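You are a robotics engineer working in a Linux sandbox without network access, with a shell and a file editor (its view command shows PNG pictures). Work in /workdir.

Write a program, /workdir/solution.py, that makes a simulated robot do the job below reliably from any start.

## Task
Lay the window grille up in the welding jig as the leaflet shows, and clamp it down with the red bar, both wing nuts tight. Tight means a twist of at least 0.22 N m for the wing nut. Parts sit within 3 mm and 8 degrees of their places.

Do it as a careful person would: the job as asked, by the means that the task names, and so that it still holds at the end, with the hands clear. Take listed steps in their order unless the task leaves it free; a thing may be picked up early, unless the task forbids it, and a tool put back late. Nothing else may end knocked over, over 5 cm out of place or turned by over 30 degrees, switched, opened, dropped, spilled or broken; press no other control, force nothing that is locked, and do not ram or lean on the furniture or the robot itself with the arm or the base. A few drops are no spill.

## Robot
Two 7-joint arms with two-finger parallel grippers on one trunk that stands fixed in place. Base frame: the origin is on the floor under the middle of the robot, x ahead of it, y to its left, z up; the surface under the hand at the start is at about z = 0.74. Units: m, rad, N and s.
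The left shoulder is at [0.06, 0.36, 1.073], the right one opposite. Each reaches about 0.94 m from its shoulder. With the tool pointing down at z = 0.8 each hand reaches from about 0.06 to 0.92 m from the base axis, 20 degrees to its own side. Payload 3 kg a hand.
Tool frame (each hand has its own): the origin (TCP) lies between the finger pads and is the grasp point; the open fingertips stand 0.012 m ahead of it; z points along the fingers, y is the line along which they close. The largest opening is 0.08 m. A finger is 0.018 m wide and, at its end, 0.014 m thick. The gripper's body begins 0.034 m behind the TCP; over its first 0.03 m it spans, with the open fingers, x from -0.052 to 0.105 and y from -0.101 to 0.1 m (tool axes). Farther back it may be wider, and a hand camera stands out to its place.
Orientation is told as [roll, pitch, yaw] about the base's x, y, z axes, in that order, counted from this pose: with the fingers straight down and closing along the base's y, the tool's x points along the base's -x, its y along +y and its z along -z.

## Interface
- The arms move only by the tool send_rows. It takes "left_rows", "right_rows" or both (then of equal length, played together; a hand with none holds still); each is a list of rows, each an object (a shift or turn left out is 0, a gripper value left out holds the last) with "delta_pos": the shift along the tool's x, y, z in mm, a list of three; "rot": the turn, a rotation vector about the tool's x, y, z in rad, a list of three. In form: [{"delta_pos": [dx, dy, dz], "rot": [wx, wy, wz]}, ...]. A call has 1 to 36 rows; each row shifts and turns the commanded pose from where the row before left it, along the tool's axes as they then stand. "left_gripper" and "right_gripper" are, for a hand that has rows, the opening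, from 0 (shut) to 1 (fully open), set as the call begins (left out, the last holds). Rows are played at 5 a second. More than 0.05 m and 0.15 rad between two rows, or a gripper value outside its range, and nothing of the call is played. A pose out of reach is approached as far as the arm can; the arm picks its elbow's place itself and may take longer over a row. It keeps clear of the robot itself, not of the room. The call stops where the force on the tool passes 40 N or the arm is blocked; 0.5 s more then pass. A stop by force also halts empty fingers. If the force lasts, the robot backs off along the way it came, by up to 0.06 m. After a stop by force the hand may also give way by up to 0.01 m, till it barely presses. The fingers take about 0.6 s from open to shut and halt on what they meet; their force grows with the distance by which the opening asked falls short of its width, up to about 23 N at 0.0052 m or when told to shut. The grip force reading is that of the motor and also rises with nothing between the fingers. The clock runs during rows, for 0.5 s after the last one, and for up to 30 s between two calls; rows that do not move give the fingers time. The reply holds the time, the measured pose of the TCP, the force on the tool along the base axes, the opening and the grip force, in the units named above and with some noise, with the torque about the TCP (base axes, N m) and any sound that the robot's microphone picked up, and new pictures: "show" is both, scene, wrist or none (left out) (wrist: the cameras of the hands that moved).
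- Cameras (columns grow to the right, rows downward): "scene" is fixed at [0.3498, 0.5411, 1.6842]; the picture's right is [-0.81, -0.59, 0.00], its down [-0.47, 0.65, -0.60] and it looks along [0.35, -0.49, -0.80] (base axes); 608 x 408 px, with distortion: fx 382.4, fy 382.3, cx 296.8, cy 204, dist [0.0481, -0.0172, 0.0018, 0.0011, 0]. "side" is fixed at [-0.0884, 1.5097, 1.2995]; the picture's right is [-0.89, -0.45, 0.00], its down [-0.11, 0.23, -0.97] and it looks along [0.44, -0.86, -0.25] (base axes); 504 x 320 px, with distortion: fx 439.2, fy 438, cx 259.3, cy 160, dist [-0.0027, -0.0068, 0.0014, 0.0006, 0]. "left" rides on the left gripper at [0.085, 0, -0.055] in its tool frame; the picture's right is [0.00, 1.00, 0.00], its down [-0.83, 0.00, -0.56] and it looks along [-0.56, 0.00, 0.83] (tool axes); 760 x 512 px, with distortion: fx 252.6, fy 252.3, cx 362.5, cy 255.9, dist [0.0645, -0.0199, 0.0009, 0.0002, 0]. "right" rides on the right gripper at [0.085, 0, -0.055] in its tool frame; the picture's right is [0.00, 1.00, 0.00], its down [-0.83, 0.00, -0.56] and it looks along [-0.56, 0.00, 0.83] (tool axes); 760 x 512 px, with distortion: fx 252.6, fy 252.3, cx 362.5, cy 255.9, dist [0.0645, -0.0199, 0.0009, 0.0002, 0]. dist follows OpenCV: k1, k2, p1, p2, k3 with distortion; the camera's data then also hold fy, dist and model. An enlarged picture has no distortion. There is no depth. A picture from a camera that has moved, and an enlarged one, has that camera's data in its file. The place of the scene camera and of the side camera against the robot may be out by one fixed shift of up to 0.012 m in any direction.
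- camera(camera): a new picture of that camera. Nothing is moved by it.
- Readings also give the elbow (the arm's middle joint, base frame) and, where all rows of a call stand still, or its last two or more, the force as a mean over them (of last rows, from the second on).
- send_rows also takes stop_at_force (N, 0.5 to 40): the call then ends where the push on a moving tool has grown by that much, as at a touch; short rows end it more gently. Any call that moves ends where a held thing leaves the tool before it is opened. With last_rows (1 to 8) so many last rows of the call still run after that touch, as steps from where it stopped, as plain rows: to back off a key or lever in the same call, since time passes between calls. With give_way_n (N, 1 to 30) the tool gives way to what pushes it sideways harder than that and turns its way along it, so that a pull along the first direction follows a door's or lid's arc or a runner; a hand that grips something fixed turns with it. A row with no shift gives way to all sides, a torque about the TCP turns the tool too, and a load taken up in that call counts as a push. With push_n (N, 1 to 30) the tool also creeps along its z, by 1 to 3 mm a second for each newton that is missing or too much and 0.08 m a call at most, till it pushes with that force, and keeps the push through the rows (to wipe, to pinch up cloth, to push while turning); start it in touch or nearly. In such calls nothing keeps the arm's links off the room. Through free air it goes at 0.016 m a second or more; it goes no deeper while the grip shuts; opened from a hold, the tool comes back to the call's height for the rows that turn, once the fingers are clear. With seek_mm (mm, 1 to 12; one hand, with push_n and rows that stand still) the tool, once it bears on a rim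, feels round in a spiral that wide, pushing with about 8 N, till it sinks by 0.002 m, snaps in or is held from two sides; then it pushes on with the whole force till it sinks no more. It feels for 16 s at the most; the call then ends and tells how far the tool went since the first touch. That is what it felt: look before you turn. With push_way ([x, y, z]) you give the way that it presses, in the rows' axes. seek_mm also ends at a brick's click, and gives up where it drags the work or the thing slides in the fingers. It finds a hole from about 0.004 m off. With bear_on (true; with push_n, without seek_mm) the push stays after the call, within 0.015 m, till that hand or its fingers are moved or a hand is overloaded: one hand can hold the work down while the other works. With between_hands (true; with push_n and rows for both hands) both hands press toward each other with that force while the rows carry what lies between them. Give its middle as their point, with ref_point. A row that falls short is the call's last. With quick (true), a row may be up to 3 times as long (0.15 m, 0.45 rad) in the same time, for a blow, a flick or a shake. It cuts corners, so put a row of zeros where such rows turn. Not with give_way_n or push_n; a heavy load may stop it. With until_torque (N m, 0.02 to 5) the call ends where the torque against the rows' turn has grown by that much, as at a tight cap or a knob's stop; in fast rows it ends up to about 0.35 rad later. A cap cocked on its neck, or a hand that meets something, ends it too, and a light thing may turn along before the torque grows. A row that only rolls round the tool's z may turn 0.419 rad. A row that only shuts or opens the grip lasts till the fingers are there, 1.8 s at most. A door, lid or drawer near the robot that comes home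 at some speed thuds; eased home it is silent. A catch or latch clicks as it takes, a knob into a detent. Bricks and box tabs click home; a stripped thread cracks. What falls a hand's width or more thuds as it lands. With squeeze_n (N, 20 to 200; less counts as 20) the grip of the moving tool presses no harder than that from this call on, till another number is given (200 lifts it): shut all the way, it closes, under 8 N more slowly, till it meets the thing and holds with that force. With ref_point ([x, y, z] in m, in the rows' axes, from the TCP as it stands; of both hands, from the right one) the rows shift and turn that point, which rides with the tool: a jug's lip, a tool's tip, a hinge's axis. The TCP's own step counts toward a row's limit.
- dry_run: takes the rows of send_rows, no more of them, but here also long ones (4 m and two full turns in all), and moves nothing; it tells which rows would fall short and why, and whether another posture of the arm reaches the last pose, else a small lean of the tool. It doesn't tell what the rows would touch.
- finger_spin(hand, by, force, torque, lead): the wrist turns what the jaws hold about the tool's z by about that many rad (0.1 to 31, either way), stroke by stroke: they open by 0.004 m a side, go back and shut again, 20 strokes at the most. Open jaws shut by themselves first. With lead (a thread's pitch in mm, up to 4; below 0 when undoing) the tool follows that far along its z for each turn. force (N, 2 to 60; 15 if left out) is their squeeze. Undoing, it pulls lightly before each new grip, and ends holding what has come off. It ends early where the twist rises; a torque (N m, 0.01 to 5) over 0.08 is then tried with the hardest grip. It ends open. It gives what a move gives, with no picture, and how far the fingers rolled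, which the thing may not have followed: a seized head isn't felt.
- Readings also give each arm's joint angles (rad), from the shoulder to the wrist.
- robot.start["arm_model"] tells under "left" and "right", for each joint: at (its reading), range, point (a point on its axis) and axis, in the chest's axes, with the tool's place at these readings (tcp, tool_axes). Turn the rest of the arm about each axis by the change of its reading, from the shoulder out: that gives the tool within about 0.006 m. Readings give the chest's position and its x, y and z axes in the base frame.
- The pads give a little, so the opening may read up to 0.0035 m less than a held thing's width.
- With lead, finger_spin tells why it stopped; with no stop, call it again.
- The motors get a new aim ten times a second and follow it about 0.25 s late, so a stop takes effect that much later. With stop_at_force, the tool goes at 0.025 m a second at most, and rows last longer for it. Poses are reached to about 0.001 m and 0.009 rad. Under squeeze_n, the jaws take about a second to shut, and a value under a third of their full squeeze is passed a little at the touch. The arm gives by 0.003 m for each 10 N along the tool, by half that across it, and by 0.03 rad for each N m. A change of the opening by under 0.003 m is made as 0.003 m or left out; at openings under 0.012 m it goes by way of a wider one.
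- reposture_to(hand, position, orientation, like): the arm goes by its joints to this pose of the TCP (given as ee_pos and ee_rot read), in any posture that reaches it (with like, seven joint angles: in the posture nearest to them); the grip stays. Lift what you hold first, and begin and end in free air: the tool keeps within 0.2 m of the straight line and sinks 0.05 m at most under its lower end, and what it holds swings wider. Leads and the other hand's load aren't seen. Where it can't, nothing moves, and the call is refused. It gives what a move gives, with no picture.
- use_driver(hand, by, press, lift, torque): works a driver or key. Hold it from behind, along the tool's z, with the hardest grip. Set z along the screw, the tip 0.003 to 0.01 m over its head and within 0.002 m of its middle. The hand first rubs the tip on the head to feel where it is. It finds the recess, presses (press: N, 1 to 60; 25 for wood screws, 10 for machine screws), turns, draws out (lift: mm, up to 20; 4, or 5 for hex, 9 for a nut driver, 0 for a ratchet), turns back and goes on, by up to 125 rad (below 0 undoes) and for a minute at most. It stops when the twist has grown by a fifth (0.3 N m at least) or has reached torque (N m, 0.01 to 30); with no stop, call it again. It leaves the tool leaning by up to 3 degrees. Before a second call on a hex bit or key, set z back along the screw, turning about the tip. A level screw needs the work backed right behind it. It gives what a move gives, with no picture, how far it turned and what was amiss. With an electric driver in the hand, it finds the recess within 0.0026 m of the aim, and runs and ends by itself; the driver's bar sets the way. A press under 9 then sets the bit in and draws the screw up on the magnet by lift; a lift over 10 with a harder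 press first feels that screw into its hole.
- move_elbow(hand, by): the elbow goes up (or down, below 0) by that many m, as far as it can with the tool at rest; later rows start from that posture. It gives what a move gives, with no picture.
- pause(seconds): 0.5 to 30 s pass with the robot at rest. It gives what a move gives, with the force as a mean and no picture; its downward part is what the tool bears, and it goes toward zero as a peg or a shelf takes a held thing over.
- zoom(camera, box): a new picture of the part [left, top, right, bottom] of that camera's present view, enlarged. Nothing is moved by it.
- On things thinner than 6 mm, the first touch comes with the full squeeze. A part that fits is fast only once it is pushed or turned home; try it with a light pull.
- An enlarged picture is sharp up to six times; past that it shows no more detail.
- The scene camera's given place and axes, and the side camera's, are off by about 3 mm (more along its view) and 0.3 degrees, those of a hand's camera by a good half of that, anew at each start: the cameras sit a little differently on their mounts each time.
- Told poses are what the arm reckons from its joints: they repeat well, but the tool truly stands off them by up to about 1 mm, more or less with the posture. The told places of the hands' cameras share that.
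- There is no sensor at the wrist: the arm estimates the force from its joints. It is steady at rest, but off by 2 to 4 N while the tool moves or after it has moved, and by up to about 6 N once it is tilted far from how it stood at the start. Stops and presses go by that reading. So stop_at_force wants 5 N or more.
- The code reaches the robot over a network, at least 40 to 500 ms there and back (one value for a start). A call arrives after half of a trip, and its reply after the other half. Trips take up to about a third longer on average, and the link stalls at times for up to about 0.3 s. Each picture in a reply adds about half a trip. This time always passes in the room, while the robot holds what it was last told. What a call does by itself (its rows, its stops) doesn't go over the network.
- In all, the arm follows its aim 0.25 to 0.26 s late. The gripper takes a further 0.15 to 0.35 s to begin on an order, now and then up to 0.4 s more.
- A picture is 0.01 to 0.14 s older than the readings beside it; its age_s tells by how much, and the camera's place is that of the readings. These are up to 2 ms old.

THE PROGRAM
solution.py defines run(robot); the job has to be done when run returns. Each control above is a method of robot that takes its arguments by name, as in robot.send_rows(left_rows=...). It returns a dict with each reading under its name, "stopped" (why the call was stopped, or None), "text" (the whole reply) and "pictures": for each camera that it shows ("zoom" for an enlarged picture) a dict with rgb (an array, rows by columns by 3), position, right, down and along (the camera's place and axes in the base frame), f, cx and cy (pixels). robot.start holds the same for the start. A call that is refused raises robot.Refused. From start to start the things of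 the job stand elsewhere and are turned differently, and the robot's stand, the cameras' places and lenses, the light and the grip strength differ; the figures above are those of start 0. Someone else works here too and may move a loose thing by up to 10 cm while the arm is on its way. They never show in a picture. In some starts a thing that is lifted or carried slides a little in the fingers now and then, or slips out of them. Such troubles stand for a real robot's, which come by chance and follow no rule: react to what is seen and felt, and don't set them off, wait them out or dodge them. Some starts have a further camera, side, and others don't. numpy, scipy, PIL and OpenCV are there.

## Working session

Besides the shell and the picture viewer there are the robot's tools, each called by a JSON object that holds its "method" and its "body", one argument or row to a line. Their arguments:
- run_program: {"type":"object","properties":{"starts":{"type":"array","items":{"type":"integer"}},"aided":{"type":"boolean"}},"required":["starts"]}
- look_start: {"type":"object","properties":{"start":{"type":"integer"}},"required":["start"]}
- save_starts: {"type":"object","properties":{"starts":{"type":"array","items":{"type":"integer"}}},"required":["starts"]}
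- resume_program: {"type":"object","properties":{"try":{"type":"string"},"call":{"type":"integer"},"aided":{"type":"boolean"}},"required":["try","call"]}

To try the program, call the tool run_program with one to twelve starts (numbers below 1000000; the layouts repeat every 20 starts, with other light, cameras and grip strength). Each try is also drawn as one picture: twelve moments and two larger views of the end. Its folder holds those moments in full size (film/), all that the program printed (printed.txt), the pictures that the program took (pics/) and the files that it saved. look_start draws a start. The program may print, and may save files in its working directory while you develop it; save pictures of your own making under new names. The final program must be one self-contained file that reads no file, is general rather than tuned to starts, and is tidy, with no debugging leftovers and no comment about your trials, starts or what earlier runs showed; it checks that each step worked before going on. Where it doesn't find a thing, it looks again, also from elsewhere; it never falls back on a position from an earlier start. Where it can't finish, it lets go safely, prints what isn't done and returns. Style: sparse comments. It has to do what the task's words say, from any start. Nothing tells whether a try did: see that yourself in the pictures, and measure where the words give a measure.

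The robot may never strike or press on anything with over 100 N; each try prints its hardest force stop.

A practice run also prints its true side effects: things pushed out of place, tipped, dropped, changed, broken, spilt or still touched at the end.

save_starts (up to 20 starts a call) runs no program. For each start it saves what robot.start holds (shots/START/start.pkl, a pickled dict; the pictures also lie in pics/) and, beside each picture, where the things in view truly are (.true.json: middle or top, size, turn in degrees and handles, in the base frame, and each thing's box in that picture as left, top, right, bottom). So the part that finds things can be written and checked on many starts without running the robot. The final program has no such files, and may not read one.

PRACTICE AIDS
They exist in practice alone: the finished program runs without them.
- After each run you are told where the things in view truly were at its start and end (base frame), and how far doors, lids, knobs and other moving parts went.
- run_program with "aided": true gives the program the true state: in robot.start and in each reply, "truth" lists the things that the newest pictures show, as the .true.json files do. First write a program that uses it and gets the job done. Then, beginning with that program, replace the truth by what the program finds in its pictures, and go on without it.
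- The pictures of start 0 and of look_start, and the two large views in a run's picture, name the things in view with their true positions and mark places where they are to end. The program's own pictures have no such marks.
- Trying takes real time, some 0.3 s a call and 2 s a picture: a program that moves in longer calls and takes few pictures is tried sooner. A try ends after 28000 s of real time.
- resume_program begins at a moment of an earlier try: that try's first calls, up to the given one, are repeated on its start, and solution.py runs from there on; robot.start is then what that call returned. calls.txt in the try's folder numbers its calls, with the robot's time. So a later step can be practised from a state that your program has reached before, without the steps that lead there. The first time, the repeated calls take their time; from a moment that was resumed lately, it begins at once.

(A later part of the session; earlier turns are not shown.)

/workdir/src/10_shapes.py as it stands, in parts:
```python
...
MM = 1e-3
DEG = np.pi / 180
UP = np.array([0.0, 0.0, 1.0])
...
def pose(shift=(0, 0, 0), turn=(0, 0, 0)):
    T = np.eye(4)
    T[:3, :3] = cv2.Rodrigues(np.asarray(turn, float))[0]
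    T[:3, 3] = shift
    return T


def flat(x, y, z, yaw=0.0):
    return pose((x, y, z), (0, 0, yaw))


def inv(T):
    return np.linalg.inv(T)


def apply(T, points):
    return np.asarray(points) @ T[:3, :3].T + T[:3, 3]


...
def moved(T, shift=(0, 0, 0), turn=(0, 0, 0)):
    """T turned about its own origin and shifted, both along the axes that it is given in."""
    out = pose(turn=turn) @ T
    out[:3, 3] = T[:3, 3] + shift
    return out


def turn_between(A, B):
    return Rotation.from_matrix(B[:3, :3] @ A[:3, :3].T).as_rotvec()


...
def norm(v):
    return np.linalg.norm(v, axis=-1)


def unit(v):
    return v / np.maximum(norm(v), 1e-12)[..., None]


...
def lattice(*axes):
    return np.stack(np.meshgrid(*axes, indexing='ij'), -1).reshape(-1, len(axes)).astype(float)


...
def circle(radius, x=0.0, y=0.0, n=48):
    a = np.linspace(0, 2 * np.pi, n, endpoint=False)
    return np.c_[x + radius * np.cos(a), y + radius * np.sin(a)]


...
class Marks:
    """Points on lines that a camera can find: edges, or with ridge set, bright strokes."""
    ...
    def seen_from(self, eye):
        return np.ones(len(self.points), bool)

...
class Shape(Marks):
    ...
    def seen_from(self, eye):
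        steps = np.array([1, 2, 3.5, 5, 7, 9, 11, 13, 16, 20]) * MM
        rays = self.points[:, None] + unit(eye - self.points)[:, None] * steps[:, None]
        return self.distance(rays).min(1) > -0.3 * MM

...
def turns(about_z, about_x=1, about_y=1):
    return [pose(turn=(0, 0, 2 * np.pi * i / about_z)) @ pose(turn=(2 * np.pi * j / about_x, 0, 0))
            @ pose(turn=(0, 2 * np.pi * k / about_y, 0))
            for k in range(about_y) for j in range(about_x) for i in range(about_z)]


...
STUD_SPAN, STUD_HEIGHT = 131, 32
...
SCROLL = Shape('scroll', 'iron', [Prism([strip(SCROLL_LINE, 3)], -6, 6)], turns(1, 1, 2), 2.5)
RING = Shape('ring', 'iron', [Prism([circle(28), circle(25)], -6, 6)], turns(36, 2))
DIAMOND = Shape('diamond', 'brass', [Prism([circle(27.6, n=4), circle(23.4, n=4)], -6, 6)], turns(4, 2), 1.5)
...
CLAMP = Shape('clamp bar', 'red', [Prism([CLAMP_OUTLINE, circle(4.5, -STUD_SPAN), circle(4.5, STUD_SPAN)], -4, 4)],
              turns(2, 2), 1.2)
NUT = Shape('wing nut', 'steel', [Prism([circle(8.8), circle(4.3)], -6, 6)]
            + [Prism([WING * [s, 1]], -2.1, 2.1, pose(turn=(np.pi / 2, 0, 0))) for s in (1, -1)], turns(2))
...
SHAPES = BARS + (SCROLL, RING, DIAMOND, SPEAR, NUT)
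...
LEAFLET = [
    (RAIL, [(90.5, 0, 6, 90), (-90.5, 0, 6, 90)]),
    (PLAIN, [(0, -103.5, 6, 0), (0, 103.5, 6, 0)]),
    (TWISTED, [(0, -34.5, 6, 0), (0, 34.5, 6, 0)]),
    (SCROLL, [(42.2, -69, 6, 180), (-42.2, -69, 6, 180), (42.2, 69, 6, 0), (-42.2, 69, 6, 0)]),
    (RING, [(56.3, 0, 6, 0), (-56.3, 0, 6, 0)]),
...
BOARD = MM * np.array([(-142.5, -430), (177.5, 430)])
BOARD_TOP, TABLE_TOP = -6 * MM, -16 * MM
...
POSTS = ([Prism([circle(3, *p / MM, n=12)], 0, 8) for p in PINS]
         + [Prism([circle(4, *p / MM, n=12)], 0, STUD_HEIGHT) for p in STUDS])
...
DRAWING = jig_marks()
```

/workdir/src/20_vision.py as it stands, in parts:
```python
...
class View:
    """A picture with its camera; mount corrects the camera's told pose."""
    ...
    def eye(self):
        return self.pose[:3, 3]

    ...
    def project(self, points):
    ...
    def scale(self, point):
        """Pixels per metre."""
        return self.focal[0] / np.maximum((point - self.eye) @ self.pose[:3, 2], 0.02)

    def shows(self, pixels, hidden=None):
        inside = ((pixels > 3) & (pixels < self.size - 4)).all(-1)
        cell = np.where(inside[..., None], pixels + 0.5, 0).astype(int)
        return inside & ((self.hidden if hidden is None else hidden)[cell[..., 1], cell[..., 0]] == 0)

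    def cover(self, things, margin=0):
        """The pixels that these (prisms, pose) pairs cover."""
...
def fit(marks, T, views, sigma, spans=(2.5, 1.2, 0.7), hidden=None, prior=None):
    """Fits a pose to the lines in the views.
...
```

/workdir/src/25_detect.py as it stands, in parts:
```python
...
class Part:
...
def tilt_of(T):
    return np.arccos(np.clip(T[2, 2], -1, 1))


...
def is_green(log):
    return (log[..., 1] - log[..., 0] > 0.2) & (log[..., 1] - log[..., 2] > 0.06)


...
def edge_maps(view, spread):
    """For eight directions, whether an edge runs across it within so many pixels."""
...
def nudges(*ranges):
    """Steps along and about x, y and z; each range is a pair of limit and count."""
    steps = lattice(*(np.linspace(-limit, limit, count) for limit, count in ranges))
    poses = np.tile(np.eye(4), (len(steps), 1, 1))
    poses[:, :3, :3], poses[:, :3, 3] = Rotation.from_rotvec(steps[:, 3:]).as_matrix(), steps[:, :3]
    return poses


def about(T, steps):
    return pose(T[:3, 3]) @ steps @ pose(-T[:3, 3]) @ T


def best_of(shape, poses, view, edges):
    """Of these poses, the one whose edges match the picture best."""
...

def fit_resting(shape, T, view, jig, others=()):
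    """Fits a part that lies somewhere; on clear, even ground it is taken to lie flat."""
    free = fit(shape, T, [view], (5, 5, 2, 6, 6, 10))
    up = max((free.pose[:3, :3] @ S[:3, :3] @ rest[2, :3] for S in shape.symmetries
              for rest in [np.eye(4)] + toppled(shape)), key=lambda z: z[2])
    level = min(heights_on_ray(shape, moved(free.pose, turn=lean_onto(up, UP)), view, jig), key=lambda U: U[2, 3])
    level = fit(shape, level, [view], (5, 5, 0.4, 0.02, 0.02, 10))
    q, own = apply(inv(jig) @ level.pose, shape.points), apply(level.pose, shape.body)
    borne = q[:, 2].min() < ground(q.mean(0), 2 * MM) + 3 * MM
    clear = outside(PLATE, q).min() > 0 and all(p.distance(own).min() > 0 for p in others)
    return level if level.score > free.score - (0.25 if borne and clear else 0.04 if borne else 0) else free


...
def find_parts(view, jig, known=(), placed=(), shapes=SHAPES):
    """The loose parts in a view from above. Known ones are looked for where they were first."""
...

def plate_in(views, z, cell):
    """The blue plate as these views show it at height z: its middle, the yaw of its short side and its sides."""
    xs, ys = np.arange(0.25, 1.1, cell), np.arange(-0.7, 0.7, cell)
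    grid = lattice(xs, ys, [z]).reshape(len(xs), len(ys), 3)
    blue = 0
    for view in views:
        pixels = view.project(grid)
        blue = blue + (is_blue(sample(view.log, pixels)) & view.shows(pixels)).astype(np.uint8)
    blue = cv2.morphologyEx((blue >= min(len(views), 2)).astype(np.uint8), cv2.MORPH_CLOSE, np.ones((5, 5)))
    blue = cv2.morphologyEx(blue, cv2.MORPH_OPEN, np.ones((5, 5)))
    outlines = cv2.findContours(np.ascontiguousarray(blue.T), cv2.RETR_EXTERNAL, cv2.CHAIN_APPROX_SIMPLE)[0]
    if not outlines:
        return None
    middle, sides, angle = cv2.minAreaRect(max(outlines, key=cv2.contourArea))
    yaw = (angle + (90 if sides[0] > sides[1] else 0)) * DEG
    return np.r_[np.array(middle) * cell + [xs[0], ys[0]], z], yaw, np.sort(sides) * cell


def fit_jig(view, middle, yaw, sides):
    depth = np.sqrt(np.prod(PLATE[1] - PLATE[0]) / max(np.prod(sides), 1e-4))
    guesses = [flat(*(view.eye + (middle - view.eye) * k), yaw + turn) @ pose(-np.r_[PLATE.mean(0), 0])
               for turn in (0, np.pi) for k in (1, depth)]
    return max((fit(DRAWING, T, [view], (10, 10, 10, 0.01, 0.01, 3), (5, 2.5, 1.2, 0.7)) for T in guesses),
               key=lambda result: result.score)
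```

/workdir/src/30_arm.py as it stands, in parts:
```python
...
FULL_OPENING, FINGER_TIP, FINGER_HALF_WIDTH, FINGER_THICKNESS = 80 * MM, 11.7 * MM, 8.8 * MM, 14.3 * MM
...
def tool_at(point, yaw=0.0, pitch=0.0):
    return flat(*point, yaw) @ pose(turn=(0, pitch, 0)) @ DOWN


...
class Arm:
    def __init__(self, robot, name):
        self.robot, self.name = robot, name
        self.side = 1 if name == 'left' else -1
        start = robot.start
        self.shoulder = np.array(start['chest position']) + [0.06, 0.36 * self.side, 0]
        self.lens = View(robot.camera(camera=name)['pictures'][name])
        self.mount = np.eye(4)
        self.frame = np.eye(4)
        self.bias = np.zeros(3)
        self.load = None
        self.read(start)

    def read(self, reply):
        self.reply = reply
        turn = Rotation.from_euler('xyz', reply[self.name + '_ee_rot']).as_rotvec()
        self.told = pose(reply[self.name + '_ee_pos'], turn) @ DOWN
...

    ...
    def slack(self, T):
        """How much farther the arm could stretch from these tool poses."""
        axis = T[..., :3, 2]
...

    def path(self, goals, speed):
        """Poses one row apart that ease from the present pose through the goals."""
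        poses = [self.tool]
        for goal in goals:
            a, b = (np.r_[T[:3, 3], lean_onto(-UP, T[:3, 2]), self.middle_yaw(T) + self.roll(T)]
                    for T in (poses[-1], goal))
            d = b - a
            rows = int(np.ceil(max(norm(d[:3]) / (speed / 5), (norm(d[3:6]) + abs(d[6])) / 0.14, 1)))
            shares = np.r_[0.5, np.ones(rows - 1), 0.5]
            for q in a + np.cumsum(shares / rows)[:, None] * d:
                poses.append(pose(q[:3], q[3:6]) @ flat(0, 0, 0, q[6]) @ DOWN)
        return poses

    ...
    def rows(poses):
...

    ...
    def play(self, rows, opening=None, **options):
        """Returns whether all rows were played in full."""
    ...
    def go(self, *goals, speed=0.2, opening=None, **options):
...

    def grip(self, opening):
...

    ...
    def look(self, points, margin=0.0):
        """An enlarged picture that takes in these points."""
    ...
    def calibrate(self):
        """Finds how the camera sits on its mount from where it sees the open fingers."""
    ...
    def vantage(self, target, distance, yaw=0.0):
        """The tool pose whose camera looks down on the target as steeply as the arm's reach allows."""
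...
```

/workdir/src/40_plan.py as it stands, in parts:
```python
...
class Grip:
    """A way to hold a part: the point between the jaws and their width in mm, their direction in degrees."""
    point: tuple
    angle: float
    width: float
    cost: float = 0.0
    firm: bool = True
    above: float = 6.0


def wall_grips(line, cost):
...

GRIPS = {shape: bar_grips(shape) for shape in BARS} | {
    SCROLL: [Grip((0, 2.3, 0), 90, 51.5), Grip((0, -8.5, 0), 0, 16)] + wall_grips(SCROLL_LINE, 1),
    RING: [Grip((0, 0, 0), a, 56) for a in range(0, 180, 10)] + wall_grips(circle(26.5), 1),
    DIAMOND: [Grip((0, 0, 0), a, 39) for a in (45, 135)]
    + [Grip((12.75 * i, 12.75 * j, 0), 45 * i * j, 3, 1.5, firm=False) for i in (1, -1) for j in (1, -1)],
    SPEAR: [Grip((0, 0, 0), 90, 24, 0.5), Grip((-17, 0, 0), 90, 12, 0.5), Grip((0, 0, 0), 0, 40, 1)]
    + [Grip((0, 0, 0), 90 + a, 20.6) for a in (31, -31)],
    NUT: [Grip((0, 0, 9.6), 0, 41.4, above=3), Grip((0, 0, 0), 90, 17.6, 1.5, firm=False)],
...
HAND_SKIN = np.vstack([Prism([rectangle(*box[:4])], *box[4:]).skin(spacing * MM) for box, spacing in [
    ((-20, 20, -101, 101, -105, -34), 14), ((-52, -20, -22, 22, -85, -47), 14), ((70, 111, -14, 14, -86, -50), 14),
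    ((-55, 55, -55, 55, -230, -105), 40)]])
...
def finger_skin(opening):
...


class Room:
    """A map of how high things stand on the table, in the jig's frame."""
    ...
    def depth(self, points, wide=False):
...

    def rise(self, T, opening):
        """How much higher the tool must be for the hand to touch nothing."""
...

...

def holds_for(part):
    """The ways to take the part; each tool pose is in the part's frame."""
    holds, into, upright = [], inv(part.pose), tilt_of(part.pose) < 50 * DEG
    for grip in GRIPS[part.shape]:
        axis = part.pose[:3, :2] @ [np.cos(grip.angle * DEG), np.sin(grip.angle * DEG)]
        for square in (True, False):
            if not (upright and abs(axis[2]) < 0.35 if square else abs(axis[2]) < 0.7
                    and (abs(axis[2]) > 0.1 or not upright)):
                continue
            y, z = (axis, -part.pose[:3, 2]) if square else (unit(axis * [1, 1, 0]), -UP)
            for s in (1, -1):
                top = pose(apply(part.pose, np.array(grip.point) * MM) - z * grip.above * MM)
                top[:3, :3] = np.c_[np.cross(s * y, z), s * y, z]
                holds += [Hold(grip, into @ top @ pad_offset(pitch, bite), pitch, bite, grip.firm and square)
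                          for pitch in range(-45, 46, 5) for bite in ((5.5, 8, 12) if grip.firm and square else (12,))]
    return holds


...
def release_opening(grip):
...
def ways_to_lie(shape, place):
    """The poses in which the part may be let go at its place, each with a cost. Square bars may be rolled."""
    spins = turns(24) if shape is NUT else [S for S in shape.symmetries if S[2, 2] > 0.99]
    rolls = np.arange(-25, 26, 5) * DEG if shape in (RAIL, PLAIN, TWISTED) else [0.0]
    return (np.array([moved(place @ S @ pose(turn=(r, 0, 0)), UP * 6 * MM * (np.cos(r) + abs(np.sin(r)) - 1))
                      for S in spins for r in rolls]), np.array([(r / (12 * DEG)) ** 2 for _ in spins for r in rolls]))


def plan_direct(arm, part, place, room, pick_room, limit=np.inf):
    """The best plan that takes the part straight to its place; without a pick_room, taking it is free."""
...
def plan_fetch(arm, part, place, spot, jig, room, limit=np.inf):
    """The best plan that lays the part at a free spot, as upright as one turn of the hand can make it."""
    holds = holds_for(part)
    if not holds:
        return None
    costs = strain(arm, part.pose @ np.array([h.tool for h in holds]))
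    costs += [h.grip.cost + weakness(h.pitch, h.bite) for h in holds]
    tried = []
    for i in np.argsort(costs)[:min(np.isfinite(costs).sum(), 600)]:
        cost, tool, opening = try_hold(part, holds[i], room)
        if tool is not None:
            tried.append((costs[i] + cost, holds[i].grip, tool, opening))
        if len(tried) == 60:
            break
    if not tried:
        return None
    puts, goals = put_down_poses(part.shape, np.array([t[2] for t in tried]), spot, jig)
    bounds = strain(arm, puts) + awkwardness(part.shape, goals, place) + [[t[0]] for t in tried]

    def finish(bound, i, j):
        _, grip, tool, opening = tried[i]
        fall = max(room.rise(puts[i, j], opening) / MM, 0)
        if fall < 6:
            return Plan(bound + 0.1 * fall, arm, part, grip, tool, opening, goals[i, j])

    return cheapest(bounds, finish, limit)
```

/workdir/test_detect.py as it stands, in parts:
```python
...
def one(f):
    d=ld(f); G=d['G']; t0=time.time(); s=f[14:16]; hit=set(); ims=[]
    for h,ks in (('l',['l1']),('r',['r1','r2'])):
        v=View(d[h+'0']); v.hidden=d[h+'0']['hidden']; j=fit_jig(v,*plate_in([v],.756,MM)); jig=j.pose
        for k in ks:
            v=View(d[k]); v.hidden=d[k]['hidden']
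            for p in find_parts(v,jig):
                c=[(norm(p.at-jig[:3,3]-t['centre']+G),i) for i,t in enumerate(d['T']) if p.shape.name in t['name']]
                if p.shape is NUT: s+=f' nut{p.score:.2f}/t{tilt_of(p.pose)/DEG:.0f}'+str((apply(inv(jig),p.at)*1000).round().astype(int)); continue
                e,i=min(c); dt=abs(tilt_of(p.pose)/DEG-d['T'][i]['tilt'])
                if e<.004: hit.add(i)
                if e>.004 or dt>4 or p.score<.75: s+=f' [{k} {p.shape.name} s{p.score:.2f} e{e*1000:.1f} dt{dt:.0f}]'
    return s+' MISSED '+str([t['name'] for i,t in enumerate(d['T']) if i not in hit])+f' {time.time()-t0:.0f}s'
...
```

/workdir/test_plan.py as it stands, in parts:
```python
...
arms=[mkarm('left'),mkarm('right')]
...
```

```bash
cd /workdir && python3 - <<'E'
s=open('src/40_plan.py').read()
s=s.replace('''    above: float = 6.0
''','''    above: float = 6.0
    bites: tuple = (12,)
''')
s=s.replace("GRIPS = {shape","SHALLOW, ANY_BITE = (5.5, 7), (5.5, 7, 12)\nGRIPS = {shape")
s=s.replace("Grip((0, 2.3, 0), 90, 51.5)","Grip((0, 2.3, 0), 90, 51.5, bites=SHALLOW)")
s=s.replace("Grip((0, 0, 0), a, 56) for a in range(0, 180, 10)","Grip((0, 0, 0), a, 56, bites=SHALLOW) for a in range(0, 180, 20)")
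s=s.replace("Grip((0, 0, 0), a, 39)","Grip((0, 0, 0), a, 39, bites=ANY_BITE)")
s=s.replace('''[Grip((0, 0, 0), 90, 24, 0.5), Grip((-17, 0, 0), 90, 12, 0.5), Grip((0, 0, 0), 0, 40, 1)]
    + [Grip((0, 0, 0), 90 + a, 20.6) for a in (31, -31)],''','''[Grip((x, 0, 0), a, width, cost, bites=ANY_BITE) for x, a, width, cost in
            [(0, 59, 20.6, 0), (0, 121, 20.6, 0), (0, 90, 24, 0.8), (-17, 90, 12, 0.5), (0, 0, 40, 1)]],''')
s=s.replace("def holds_for(part):","def holds_for(part, deep=False):").replace("((5.5, 8, 12) if grip.firm and square else (12,))","((12,) if deep else grip.bites)")
s=s.replace("    holds = holds_for(part)\n","    holds = holds_for(part, deep=True)\n")
s=s.replace("(r / (12 * DEG)) ** 2 for _","abs(r) / (8 * DEG) for _")
open('src/40_plan.py','w').write(s)
s=open('src/10_shapes.py').read(); s=s.replace("turns(36, 2)","turns(24, 2)"); open('src/10_shapes.py','w').write(s)
s=open('src/25_detect.py').read()
s=s.replace('''def fit_resting(''','''def track(shape, poses, view, sigma):
    """Fits a part from the best of these poses."""
    edges = edge_maps(view, 0.6 * MM * view.scale(poses[0, :3, 3]))
    return fit(shape, best_of(shape, poses, view, edges), [view], sigma, (1.5, 0.8, 0.5))


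def fit_resting(''')
open('src/25_detect.py','w').write(s)
E
cat > src/50_job.py <<'E'


# ---------------------------------------------------------------- the job

class Mishap(Exception):
    """A step went wrong; the part is looked for again near this spot."""

    def __init__(self, what, spot):
        super().__init__(what)
        self.spot = spot


class Unfinished(Exception):
    pass


def raised(T, height):
    return moved(T, UP * height)


def gap(shape, A, B):
    """How far apart the part's corners are in these two poses: sideways and in height."""
    d = apply(A, shape.corners) - apply(B, shape.corners)
    return norm(d[:, :2]).max(), np.abs(d[:, 2]).max()


class Job:
    SURVEY = [(0, 0.33, 0.42), (-0.17, -0.31, 0.33), (0.08, -0.33, 0.33)]
    SEARCH = [(x, y, 0.3) for y in (0, -0.27, -0.54, 0.27, 0.54) for x in (0.03, -0.22)]

    def __init__(self, robot):
        self.robot = robot
        self.arms = [Arm(robot, 'left'), Arm(robot, 'right')]
        self.jig = None
        self.loose, self.placed, self.cloth = [], [], np.zeros((0, 3))

    # -- moving about

    def room(self, without=None):
        return Room(self.jig, [self.cloth] + [apply(p.pose, p.shape.skin) for p in self.loose + self.placed
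                                              if p is not without])

    def other(self, arm):
        return self.arms[arm is self.arms[0]]

    def nearer(self, spot):
        return self.arms[int(spot[1] < 0)]

    def park(self, arm):
        rest = tool_at((0.42, 0.5 * arm.side, self.jig[2, 3] + 0.27))
        if norm(arm.tool[:3, 3] - rest[:3, 3]) > 0.03:
            self.travel(arm, rest, alone=False)

    def travel(self, arm, goal, opening=None, alone=True):
        """Moves over everything on the table, as low as that allows."""
        if alone:
            self.park(self.other(arm))
        room, routes = self.room(), []
        points = np.vstack([finger_skin(arm.width)[::4], finger_skin(opening or arm.width)[::4], HAND_SKIN]
                           + ([apply(arm.load.pose, arm.load.shape.points[::3])] if arm.load else []))
        for retreat in (0, 0.07, 0.15):
            ends = [arm.tool] + [moved(T, (-retreat, 0, 0)) for T in (arm.tool, goal)
                                 if retreat and T[0, 3] > self.jig[0, 3] - 0.05] + [goal]
            level = [raised(T, self.jig[2, 3] - T[2, 3]) for T in ends]
            height = self.jig[2, 3] + 9 * MM + max(room.depth(apply(T, points), wide=True)
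                                                   for T in arm.path(level[1:], 0.06, level[0]))
            routes.append((height + 0.2 * retreat, [raised(T, max(height - T[2, 3], 0)) for T in ends]))
        route = min(routes, key=lambda r: r[0])[1]
        self.move(arm, *route, goal, speed=0.12 if arm.load else 0.22, opening=opening)

    def move(self, arm, *goals, **options):
        """Moves through free air; anything that ends the move early is a mishap."""
        done = arm.go(*goals, **options)
        self.check_load(arm)
        if not done and norm(arm.tool[:3, 3] - goals[-1][:3, 3]) > 4 * MM:
            raise Mishap(f'the {arm.name} arm was stopped on its way', arm.tool[:3, 3])

    @staticmethod
    def check_load(arm):
        if arm.load and arm.width < 0.4 * MM:
            shape, arm.load = arm.load.shape, None
            raise Mishap(f'the {shape.name} slipped out of the fingers', arm.tool[:3, 3])

    # -- looking

    def find_jig(self):
        height = 0.756
        plate = plate_in([View(p) for p in self.robot.start['pictures'].values()], height, 4 * MM)
        guesses = ([plate[0]] if plate else []) + [np.array([0.65, y, height]) for y in (0, -0.25, 0.25)]
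        for arm in self.arms[::-1]:
            for guess, yaw in itertools.product(guesses, (0.5, 0.2)):
                self.jig = flat(*guess) if arm is self.arms[1] else self.jig
                self.travel(arm, arm.vantage(guess, 0.3, -arm.side * yaw), FULL_OPENING)
                calibrated = arm.calibrate()
                view = arm.look(guess + lattice((-0.17, 0.17), (-0.18, 0.18), [0]))
                plate = plate_in([view], height, MM)
                seen = plate and fit_jig(view, *plate)
                if seen and seen.score > 0.7 and (calibrated or yaw < 0.5):
                    break
            else:
                raise Unfinished('the jig was not found')
            if arm is self.arms[1]:
                self.jig, guesses = seen.pose, [seen.pose[:3, 3]]
            arm.correct(view, seen.pose @ inv(self.jig))

    def observe(self, spot, distance, yaw=0.0):
        """Looks down on a spot and updates the list of loose parts."""
        spot = np.r_[spot[:2], self.jig[2, 3]]
        arm = self.nearer(spot)
        toward = spot - arm.shoulder
        self.travel(arm, arm.vantage(spot, distance, yaw + np.arctan2(toward[1], toward[0])), FULL_OPENING)
        view = arm.look(spot + lattice((-0.55, 0.55), (-0.6, 0.6), [0]) * distance)
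        found = find_parts(view, self.jig, self.loose, self.placed, [s for s in SHAPES if self.wanted(s)])
        for old in self.loose:
            own = apply(old.pose, old.shape.sparse)
            rivals = [p for p in found if (p.distance(own) < 3 * MM).mean() > 0.2]
            if view.shows(view.project(own)).mean() < 0.95 and all(p.score < old.score for p in rivals):
                found = [p for p in found if p not in rivals] + [old]
        self.loose = [p for shape in SHAPES for p in sorted((p for p in found if p.shape is shape),
                                                            key=lambda p: -p.score)[:self.wanted(shape)]]
        cloth = cloth_in(view, self.jig)
        self.cloth = max(self.cloth, cloth, key=len)

    def wanted(self, shape):
        return len(dict(LEAFLET)[shape]) - sum(p.shape is shape for p in self.placed)

    def search(self, shape):
        for x, y, distance, yaw in [(*tile, yaw) for yaw in (0, 0.6) for tile in self.SURVEY + self.SEARCH]:
            self.observe(apply(self.jig, (x, y, 0)), distance, yaw)
            if any(p.shape is shape for p in self.loose):
                return
        raise Unfinished(f'no {shape.name} was found')

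    def register(self, arm, view, *parts):
        """Corrects the arm's idea of where it is by what the view shows of the jig."""
        high = [p for p in self.placed if p.shape in (CLAMP, NUT)]
        hidden = view.hidden | view.cover([(p.shape.prisms, p.pose) for p in (*parts, *high)], 4)
        covered = hidden | view.cover([(p.shape.prisms, p.pose) for p in self.placed] + [(POSTS, self.jig)], 4)
        shown = view.shows(view.project(apply(self.jig, DRAWING.points)), covered)
        points, tangents = [DRAWING.points[shown]], [DRAWING.tangents[shown]]
        for part in self.placed:
            shape, T = part.shape, inv(self.jig) @ part.pose
            top = (shape.points[:, 2] > 5.9 * MM) & view.shows(view.project(apply(part.pose, shape.points)), hidden)
            points.append(apply(T, shape.points[top]))
            tangents.append(shape.tangents[top] @ T[:3, :3].T)
        marks = Marks(np.vstack(points), np.vstack(tangents), np.arange(sum(map(len, points))) < shown.sum())
        seen = fit(marks, self.jig, [view], (3, 3, 3, 0.03, 0.03, 0.3),
                   prior=moved(self.jig, turn=turn_between(np.eye(4), arm.frame)))
        if seen.score > 0.6 and seen.count > 40:
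            arm.correct(view, seen.pose @ inv(self.jig))
        return seen

    def sight_load(self, arm):
        """Measures where the held part is against the jig."""
        load, shape = arm.load, arm.load.shape
        near = apply(load.pose, shape.points)
        view = arm.look(apply(arm.tool, near[np.abs(near[:, 0]) < 0.1]), 0.035)
        self.register(arm, view, Part(shape, arm.tool @ load.pose))
        steps = nudges((8 * MM, 17), (0, 1), (5 * MM, 11), (0, 1), (10 * MM / shape.radius, 15), (0, 1))
        seen = track(shape, arm.tool @ steps @ load.pose, view, (2, 2, 2, 2, 2, 2))
        if seen.score > 0.6:
            load.pose = inv(arm.tool) @ seen.pose
        return seen

    # -- handling parts

    def pick(self, plan):
        arm, part, shape = plan.arm, plan.part, plan.part.shape

        def before(height):
            T = part.pose @ plan.hold
            return moved(T, unit(UP - T[:3, 1] * T[2, 1]) * height)

        self.travel(arm, before(35 * MM), plan.opening)
        view = arm.look(apply(part.pose, shape.points), 15 * MM)
        steps = nudges((5 * MM, 11), (5 * MM, 11), (2 * MM, 3), (0, 1), (0, 1), (2 * MM / shape.radius, 5))
        lean = 0.02 if tilt_of(part.pose) < DEG else 4
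        seen = track(shape, about(part.pose, steps), view, (3, 3, 1.5, lean, lean, 5))
        if seen.score < 0.65:
            raise Mishap(f'the {shape.name} is not where it was', part.at)
        part.pose = seen.pose
        self.move(arm, before(20 * MM), speed=0.05)
        arm.go(before(0), speed=0.025, stop_at_force=10)
        if norm(arm.tool[:3, 3] - before(0)[:3, 3]) > 2.5 * MM:
            raise Mishap(f'the fingers met something beside the {shape.name}', part.at)
        arm.grip(0)
        self.loose.remove(part)
        arm.load = Part(shape, inv(arm.tool) @ part.pose)
        arm.load.pose[1, 3] = inv(plan.hold)[1, 3]
        if arm.width < 0.4 * MM or abs(arm.width / MM + 1.5 - plan.grip.width) > 4:
            arm.load = None
            arm.grip(plan.opening)
            raise Mishap(f'the grip on the {shape.name} failed', part.at)
        self.move(arm, before(14 * MM), speed=0.05)

    def release(self, arm, opening):
        arm.load = None
        arm.grip(opening)
        arm.go(raised(arm.tool, 0.012), raised(arm.tool, 0.04), speed=0.05)

    def put_down(self, plan):
        arm = plan.arm
        final = plan.goal @ inv(arm.load.pose)
        final = raised(final, max(self.room().rise(final, plan.opening), 0.5 * MM))
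        self.travel(arm, raised(final, 15 * MM))
        arm.go(final, speed=0.025, stop_at_force=10)
        self.loose.append(Part(arm.load.shape, plan.goal))
        self.release(arm, plan.opening)

    def lower(self, arm, final):
        """Lowers the held part into its place, feeling round for the way in if it catches on an edge."""
        arm.go(final, speed=0.01, stop_at_force=9)
        for radius in (0.8 * MM, 1.5 * MM, 2.2 * MM):
            self.check_load(arm)
            if arm.tool[2, 3] - final[2, 3] < 1.2 * MM:
                return True
            ring = [moved(arm.tool, (radius * np.cos(a), radius * np.sin(a), -0.5 * MM))
                    for a in np.linspace(0, 2 * np.pi, 13)]
            arm.play(arm.rows([arm.tool, *ring, raised(arm.tool, -0.5 * MM)]))
            arm.go(final, speed=0.01, stop_at_force=9)
        return arm.tool[2, 3] - final[2, 3] < 1.2 * MM

    def lay(self, plan):
        """Brings the held part over its place, lines it up by sight and lowers it."""
        arm, shape = plan.arm, plan.part.shape
        rim = STUD_HEIGHT * MM if shape in (CLAMP, NUT) else 12 * MM
        hover = raised(plan.goal, self.jig[2, 3] + rim + 4 * MM - apply(plan.goal, shape.corners)[:, 2].min())
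        self.travel(arm, raised(hover, 8 * MM) @ inv(arm.load.pose))
        for _ in range(4):
            if self.sight_load(arm).score < 0.6:
                raise Mishap(f'the {shape.name} was not seen in the fingers', plan.goal[:3, 3])
            if max(gap(shape, arm.tool @ arm.load.pose, hover)) < 2 * MM:
                break
            self.move(arm, hover @ inv(arm.load.pose), speed=0.03)
        final = plan.goal @ inv(arm.load.pose)
        final = raised(final, max(self.room().rise(final, release_opening(plan.grip)), 0))
        self.move(arm, raised(hover, -2 * MM) @ inv(arm.load.pose), speed=0.01)
        return self.lower(arm, final)

    def inspect(self, arm, shape, place):
        """The part as it lies at its place, or None if it isn't seen there."""
        view = arm.look(apply(place, shape.points), 0.025)
        self.register(arm, view, Part(shape, place), Part(shape, raised(place, 6 * MM)))
        seen = fit(shape, place, [view], (2, 2, 2, 1, 1, 3), (1.5, 0.8, 0.5))
        return Part(shape, seen.pose, seen.score)

    def free_spot(self, part):
        """A bare spot on the table before the board, where both hands reach."""
        spots = apply(self.jig, lattice([BOARD[0, 0] - 0.075, BOARD[0, 0] - 0.11], np.arange(-0.2, 0.21, 0.02), [0]))
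        others = np.vstack([self.cloth, [self.jig[:3, 3]]] + [apply(p.pose, p.shape.sparse) for p in self.loose
                                                              if p is not part])
        clear = norm(spots[:, None, :2] - others[:, :2]).min(1) - part.shape.radius
        return spots[(np.minimum(clear, 0.05) - 0.1 * np.abs(spots[:, 1]) + 0.1 * spots[:, 0]).argmax()]

    def choose(self, shape, place, patient):
        """The next plan for this place, and whether it leads straight there."""
        room, direct, fetch = self.room(), None, None
        ideals = [plan_direct(arm, Part(shape, place), place, room, None) for arm in self.arms]
        if not any(ideals):
            raise Unfinished(f'the place of a {shape.name} cannot be reached')
        limit = min(plan.cost for plan in ideals if plan) + (1.5 if patient else 6)
        pairs = [(arm, part, self.room(without=part)) for part in self.loose if part.shape is shape for arm in self.arms]
        for arm, part, around in pairs:
            direct = plan_direct(arm, part, place, around, around, direct.cost if direct else limit) or direct
        if direct:
            return direct, True
        for arm, part, around in pairs:
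            fetch = plan_fetch(arm, part, place, self.free_spot(part), self.jig, around,
                               fetch.cost if fetch else np.inf) or fetch
        return fetch, False

    def attempt(self, shape, place, patient):
        """Brings a part one step nearer to this place; returns whether it lies there now."""
        if not any(p.shape is shape for p in self.loose):
            self.search(shape)
        plan, direct = self.choose(shape, place, patient)
        if not plan:
            raise Unfinished(f'no {shape.name} can be gripped')
        self.pick(plan)
        if not direct:
            self.put_down(plan)
            self.observe(plan.goal[:3, 3], 0.2 + shape.radius)
            return False
        self.lay(plan)
        if shape is NUT:
            return self.tighten(plan)
        self.release(plan.arm, release_opening(plan.grip))
        part = self.inspect(plan.arm, shape, place)
        if part.score < 0.65 or max(gap(shape, part.pose, place)) > 2 * MM:
            raise Mishap(f'the {shape.name} does not sit in its place', place[:3, 3])
        self.placed.append(part)
        return True

    def fill(self, shape, place):
        spot = None
        for tries in range(12):
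            try:
                if spot is not None:
                    self.observe(spot, 0.22 + shape.radius)
                    spot = None
                if self.attempt(shape, place, tries < 4):
                    return
            except Mishap as mishap:
                print(f'{mishap}; trying again')
                spot = mishap.spot
        raise Unfinished(f'a {shape.name} would not go into its place')

    def run(self):
        self.find_jig()
        for x, y, distance in self.SURVEY:
            self.observe(apply(self.jig, (x, y, 0)), distance)
        for shape, places in LEAFLET:
            for x, y, z, yaw in places:
                self.fill(shape, self.jig @ flat(x * MM, y * MM, z * MM, yaw * DEG))
E
python3 - <<'E'
s=open('/workdir/src/30_arm.py').read()
s=s.replace("def path(self, goals, speed):","def path(self, goals, speed, start=None):").replace("poses = [self.tool]\n","poses = [self.tool if start is None else start]\n")
s=s.replace('''            d = b - a
''','''            d = b - a
            if np.abs(d).max() < 1e-5:
                continue
''')
open('/workdir/src/30_arm.py','w').write(s)
s=open('/workdir/src/25_detect.py').read()
s=s.replace('''def plate_in(''','''def cloth_in(view, jig):
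    """Points on the rag, at the height where it stops giving way."""
    grid = apply(jig, lattice(np.arange(-0.4, 0.4, 3 * MM), np.arange(-0.75, 0.75, 3 * MM), [TABLE_TOP + 26 * MM]))
    green = cv2.morphologyEx(is_green(view.log).astype(np.uint8), cv2.MORPH_OPEN, np.ones((9, 9), np.uint8))
    return grid[view.shows(view.project(grid), 1 - green)]


def plate_in(''')
open('/workdir/src/25_detect.py','w').write(s)
E
cat > x_dev.py <<'E'


import pickle,time,traceback
np.set_printoptions(precision=1,suppress=True,linewidth=200)
def dump(name,obj): pickle.dump(obj,open(name+'.pkl','wb'))
def pack(v): return dict(rgb=v.rgb.astype(np.uint8),position=v.eye,right=v.pose[:3,0],down=v.pose[:3,1],along=v.pose[:3,2],f=v.focal[0],cx=v.centre[0]+.5,cy=v.centre[1]+.5,hidden=v.hidden)
class Spy:
    n=0; truth=[]
    def __init__(s,r): s.r=r; s.start=r.start; s.Refused=r.Refused
    def __getattr__(s,k):
        def f(**a):
            Spy.n+=1; r=getattr(s.r,k)(**a)
            if r.get('truth'): Spy.truth=r['truth']
            if r.get('stopped') or 'reach' in r['text'] or 'sound' in r['text']: print(f'    #{Spy.n} !',[l[:110] for l in r['text'].split('\n') if 'reach' in l or 'stopped' in l or 'sound' in l])
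            return r
        return f
def rel(A,B): return f'{(A[:3,3]-B[:3,3])*1e3}{turn_between(B,A)/DEG}'
def wrap(cls,name,after):
    f=getattr(cls,name)
    def g(self,*a,**k):
        r=f(self,*a,**k); t=after(self,r,*a,**k)
        if t: print(f'  #{Spy.n} {name}',t)
        return r
    setattr(cls,name,g)
def desc(p):
    if not p: return 'none'
    H=p.hold
    return f'{p.arm.name[0]} c{p.cost:.1f} at{p.part.at*1e3} t{tilt_of(p.part.pose)/DEG:.0f} g{p.grip.point[0]:.0f}/{p.grip.angle:.0f}/{p.grip.width:.0f} o{p.opening*1e3:.0f} tcp{H[2,3]*1e3:.0f} p{np.arcsin(H[2,0])/DEG:.0f} roll{tilt_of(p.goal)/DEG:.0f} sl{p.arm.slack(p.goal@H)*1e3:.0f}'
def draw(v,things,name):
    im=(255*(v.rgb[:,:,::-1]/255)**.7).astype(np.uint8).copy()
    for sh,T in things:
        for u in v.project(apply(T,sh.points[sh.seen_from(apply(inv(T),v.eye))])): cv2.circle(im,tuple(np.round(np.clip(u,-9,2000)*4).astype(int).tolist()),4,(0,0,255),-1,shift=2)
    cv2.putText(im,name,(5,22),0,.8,(0,255,255),2); cv2.imwrite(name+'.jpg',im)
_track=track
def track(shape,poses,view,*a,**k):
    r=_track(shape,poses,view,*a,**k); print(f'  #{Spy.n} track {r.score:.2f}',rel(r.pose,poses[len(poses)//2])); draw(view,[(shape,r.pose)],f'o{Spy.n:04d}')
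    dump(f'o{Spy.n:04d}',dict(pack(view),shape=shape.name,guess=poses[len(poses)//2],found=r.pose)); return r
_correct=Arm.correct
def correct(self,view,error): Spy.corr=rel(error@flat(*self.tool[:3,3]),flat(*self.tool[:3,3])); _correct(self,view,error)
Arm.correct=correct
def a_look(s,v,*a,**k): Spy.view=v
wrap(Arm,'look',a_look)
def true_of(shape,at):
    c=[t for t in Spy.truth if shape.name in t['name']]
    if not c: return ''
    t=min(c,key=lambda t:norm(t['centre']-at)); return f"true {t['centre']} y{t['yaw']} t{t['tilt']}"
def a_inspect(s,p,arm,shape,place):
    draw(Spy.view,[(shape,p.pose)],f'o{Spy.n:04d}'); dump(f'o{Spy.n:04d}',dict(pack(Spy.view),shape=shape.name,guess=place,found=p.pose)); return f'{p.score:.2f} {rel(p.pose,place)} '+true_of(shape,p.at)
def a_observe(s,r,spot,*a):
    draw(Spy.view,[(p.shape,p.pose) for p in s.loose],f'o{Spy.n:04d}'); dump(f'o{Spy.n:04d}',dict(pack(Spy.view),jig=s.jig,placed=[(p.shape.name,p.pose) for p in s.placed]))
    return ' '.join(f'{p.shape.name[:2]}{p.score*100:.0f}'+(f'/t{tilt_of(p.pose)/DEG:.0f}' if tilt_of(p.pose)>.02 else '') for p in s.loose)
wrap(Job,'inspect',a_inspect); wrap(Job,'observe',a_observe)
wrap(Job,'register',lambda s,r,*a: f'{r.score:.2f} n{r.count} {Spy.corr}')
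wrap(Job,'choose',lambda s,r,*a: f'{r[1]} {desc(r[0])}')
wrap(Arm,'grip',lambda s,r,o: f'{s.width*1e3:.1f}' if o==0 else '')
wrap(Job,'lower',lambda s,r,arm,final,*a: f'{r} {rel(arm.tool,final)} F{arm.force} w{arm.width*1e3:.1f} partz {((arm.tool@arm.load.pose)[2,3]-s.jig[2,3])*1e3:.1f}')
def state(j): return dict(n=Spy.n,jig=j.jig,cloth=j.cloth,loose=[(p.shape.name,p.pose,p.score) for p in j.loose],placed=[(p.shape.name,p.pose,p.score) for p in j.placed],arms=[(a.mount,a.frame,a.bias) for a in j.arms])
def restore(j,f):
    d=pickle.load(open(f,'rb')); N={s.name:s for s in SHAPES}; j.jig,j.cloth=d['jig'],d['cloth']; Spy.n+=d['n']
    j.loose,j.placed=([Part(N[n],T,s) for n,T,s in d[k]] for k in ('loose','placed'))
    for a,(m,f,b) in zip(j.arms,d['arms']): a.mount,a.frame,a.bias=m,f,b; a.read(a.reply)
_fill=Job.fill
def fill(s,shape,place):
    print(f'#{Spy.n} == {len(s.placed)} {shape.name} cpu{time.process_time():.0f}'); dump(f'state{Spy.n}',state(s)); _fill(s,shape,place)
Job.fill=fill
def steps(j): return [(shape,j.jig@flat(x*MM,y*MM,z*MM,yaw*DEG)) for shape,places in LEAFLET for x,y,z,yaw in places]
E
cat x_dev.py - > x_test.py <<'E'
def run(robot):
    j=Job(Spy(robot)); j.find_jig()
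    for x,y,d in j.SURVEY: j.observe(apply(j.jig,(x,y,0)),d)
    class Stop(Mishap):
        pass
    def init(s,what,spot): raise Unfinished(what)
    Mishap.__init__=init
    try:
        for shape,place in steps(j)[:15]: j.fill(shape,place)
        dump(f'state{Spy.n}',state(j))
    except Unfinished as e: print('UNFINISHED',e)
E
./build.sh x_test.py
```

```text
(no output)
```

{"method": "run_program", "body": {
  "starts": [0],
  "aided": true
}}

```text
start 0: the program ran to its end; ended at 55 s after 20 calls; force stops 0; side effects: none; picture: runs/009_start0/film.png
truly, at the start (base frame, m): long rail middle [0.725, 0.301, 0.756], turned -90.0 degrees; long rail middle [0.725, 0.337, 0.756], turned -90.0 degrees; plain bar middle [0.725, 0.229, 0.756], turned -90.0 degrees; plain bar middle [0.725, 0.265, 0.756], turned -90.0 degrees; twisted bar middle [0.725, 0.157, 0.756], turned -90.0 degrees; twisted bar middle [0.725, 0.193, 0.756], turned -90.0 degrees; iron scroll middle [0.823, -0.235, 0.756], turned -90.0 degrees; iron scroll middle [0.823, -0.321, 0.756], turned -90.0 degrees; iron scroll middle [0.883, -0.419, 0.756], turned -45.0 degrees; iron scroll middle [0.709, -0.235, 0.756], turned -90.0 degrees; iron ring middle [0.723, -0.321, 0.756], turned -90.0 degrees; iron ring middle [0.758, -0.434, 0.756], turned -13.0 degrees; brass diamond middle [0.609, -0.235, 0.756], turned -90.0 degrees; brass spear tip middle [0.431, -0.252, 0.746], turned -68.0 degrees; brass spear tip middle [0.524, -0.202, 0.746], turned -38.0 degrees; clamp bar middle [0.727, 0.392, 0.754], turned 83.0 degrees
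truly, at the end (base frame, m): long rail middle [0.673, 0.311, 0.756], turned -90.0 degrees; long rail middle [0.725, 0.337, 0.756], turned -90.0 degrees; plain bar middle [0.725, 0.229, 0.756], turned -90.0 degrees; plain bar middle [0.725, 0.265, 0.756], turned -90.0 degrees; twisted bar middle [0.725, 0.157, 0.756], turned -90.0 degrees; twisted bar middle [0.725, 0.193, 0.756], turned -90.0 degrees; iron scroll middle [0.823, -0.235, 0.756], turned -90.0 degrees; iron scroll middle [0.823, -0.321, 0.756], turned -90.0 degrees; iron scroll middle [0.883, -0.419, 0.756], turned -45.0 degrees; iron scroll middle [0.709, -0.235, 0.756], turned -90.0 degrees; iron ring middle [0.723, -0.321, 0.756], turned -90.0 degrees; iron ring middle [0.758, -0.434, 0.756], turned -13.0 degrees; brass diamond middle [0.609, -0.235, 0.756], turned -90.0 degrees; brass spear tip middle [0.431, -0.252, 0.746], turned -68.0 degrees; brass spear tip middle [0.524, -0.202, 0.746], turned -38.0 degrees; clamp bar middle [0.727, 0.392, 0.754], turned 83.0 degrees
  #12 observe cl75 lo99 lo97 pl98 pl78 tw92 tw90
  #15 observe cl75 lo99 lo97 pl98 pl78 tw92 tw90 di98 sp98/t19 sp93 wi77/t90 wi76
  #17 observe cl75 lo99 lo97 pl98 pl78 tw92 tw90 sc92 sc92 sc91 sc91 ri83 ri79 di98 sp98/t19 sp93 wi81 wi77/t90
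#17 == 0 long rail cpu16
  #17 choose True l c1.5 at[722.9 302.  754.9] t0 g-6/90/12 o24 tcp9 p-20 roll5 sl13
  #20 track 0.46 [-3.  -4.4 -2. ][0.  0.  1.3]
UNFINISHED the long rail is not where it was
```

```bash
cd /workdir; cat runs/009_start0/printed.txt | head -70
```

```text
  #12 observe cl75 lo99 lo97 pl98 pl78 tw92 tw90
  #15 observe cl75 lo99 lo97 pl98 pl78 tw92 tw90 di98 sp98/t19 sp93 wi77/t90 wi76
  #17 observe cl75 lo99 lo97 pl98 pl78 tw92 tw90 sc92 sc92 sc91 sc91 ri83 ri79 di98 sp98/t19 sp93 wi81 wi77/t90
#17 == 0 long rail cpu16
  #17 choose True l c1.5 at[722.9 302.  754.9] t0 g-6/90/12 o24 tcp9 p-20 roll5 sl13
  #20 track 0.46 [-3.  -4.4 -2. ][0.  0.  1.3]
UNFINISHED the long rail is not where it was
```

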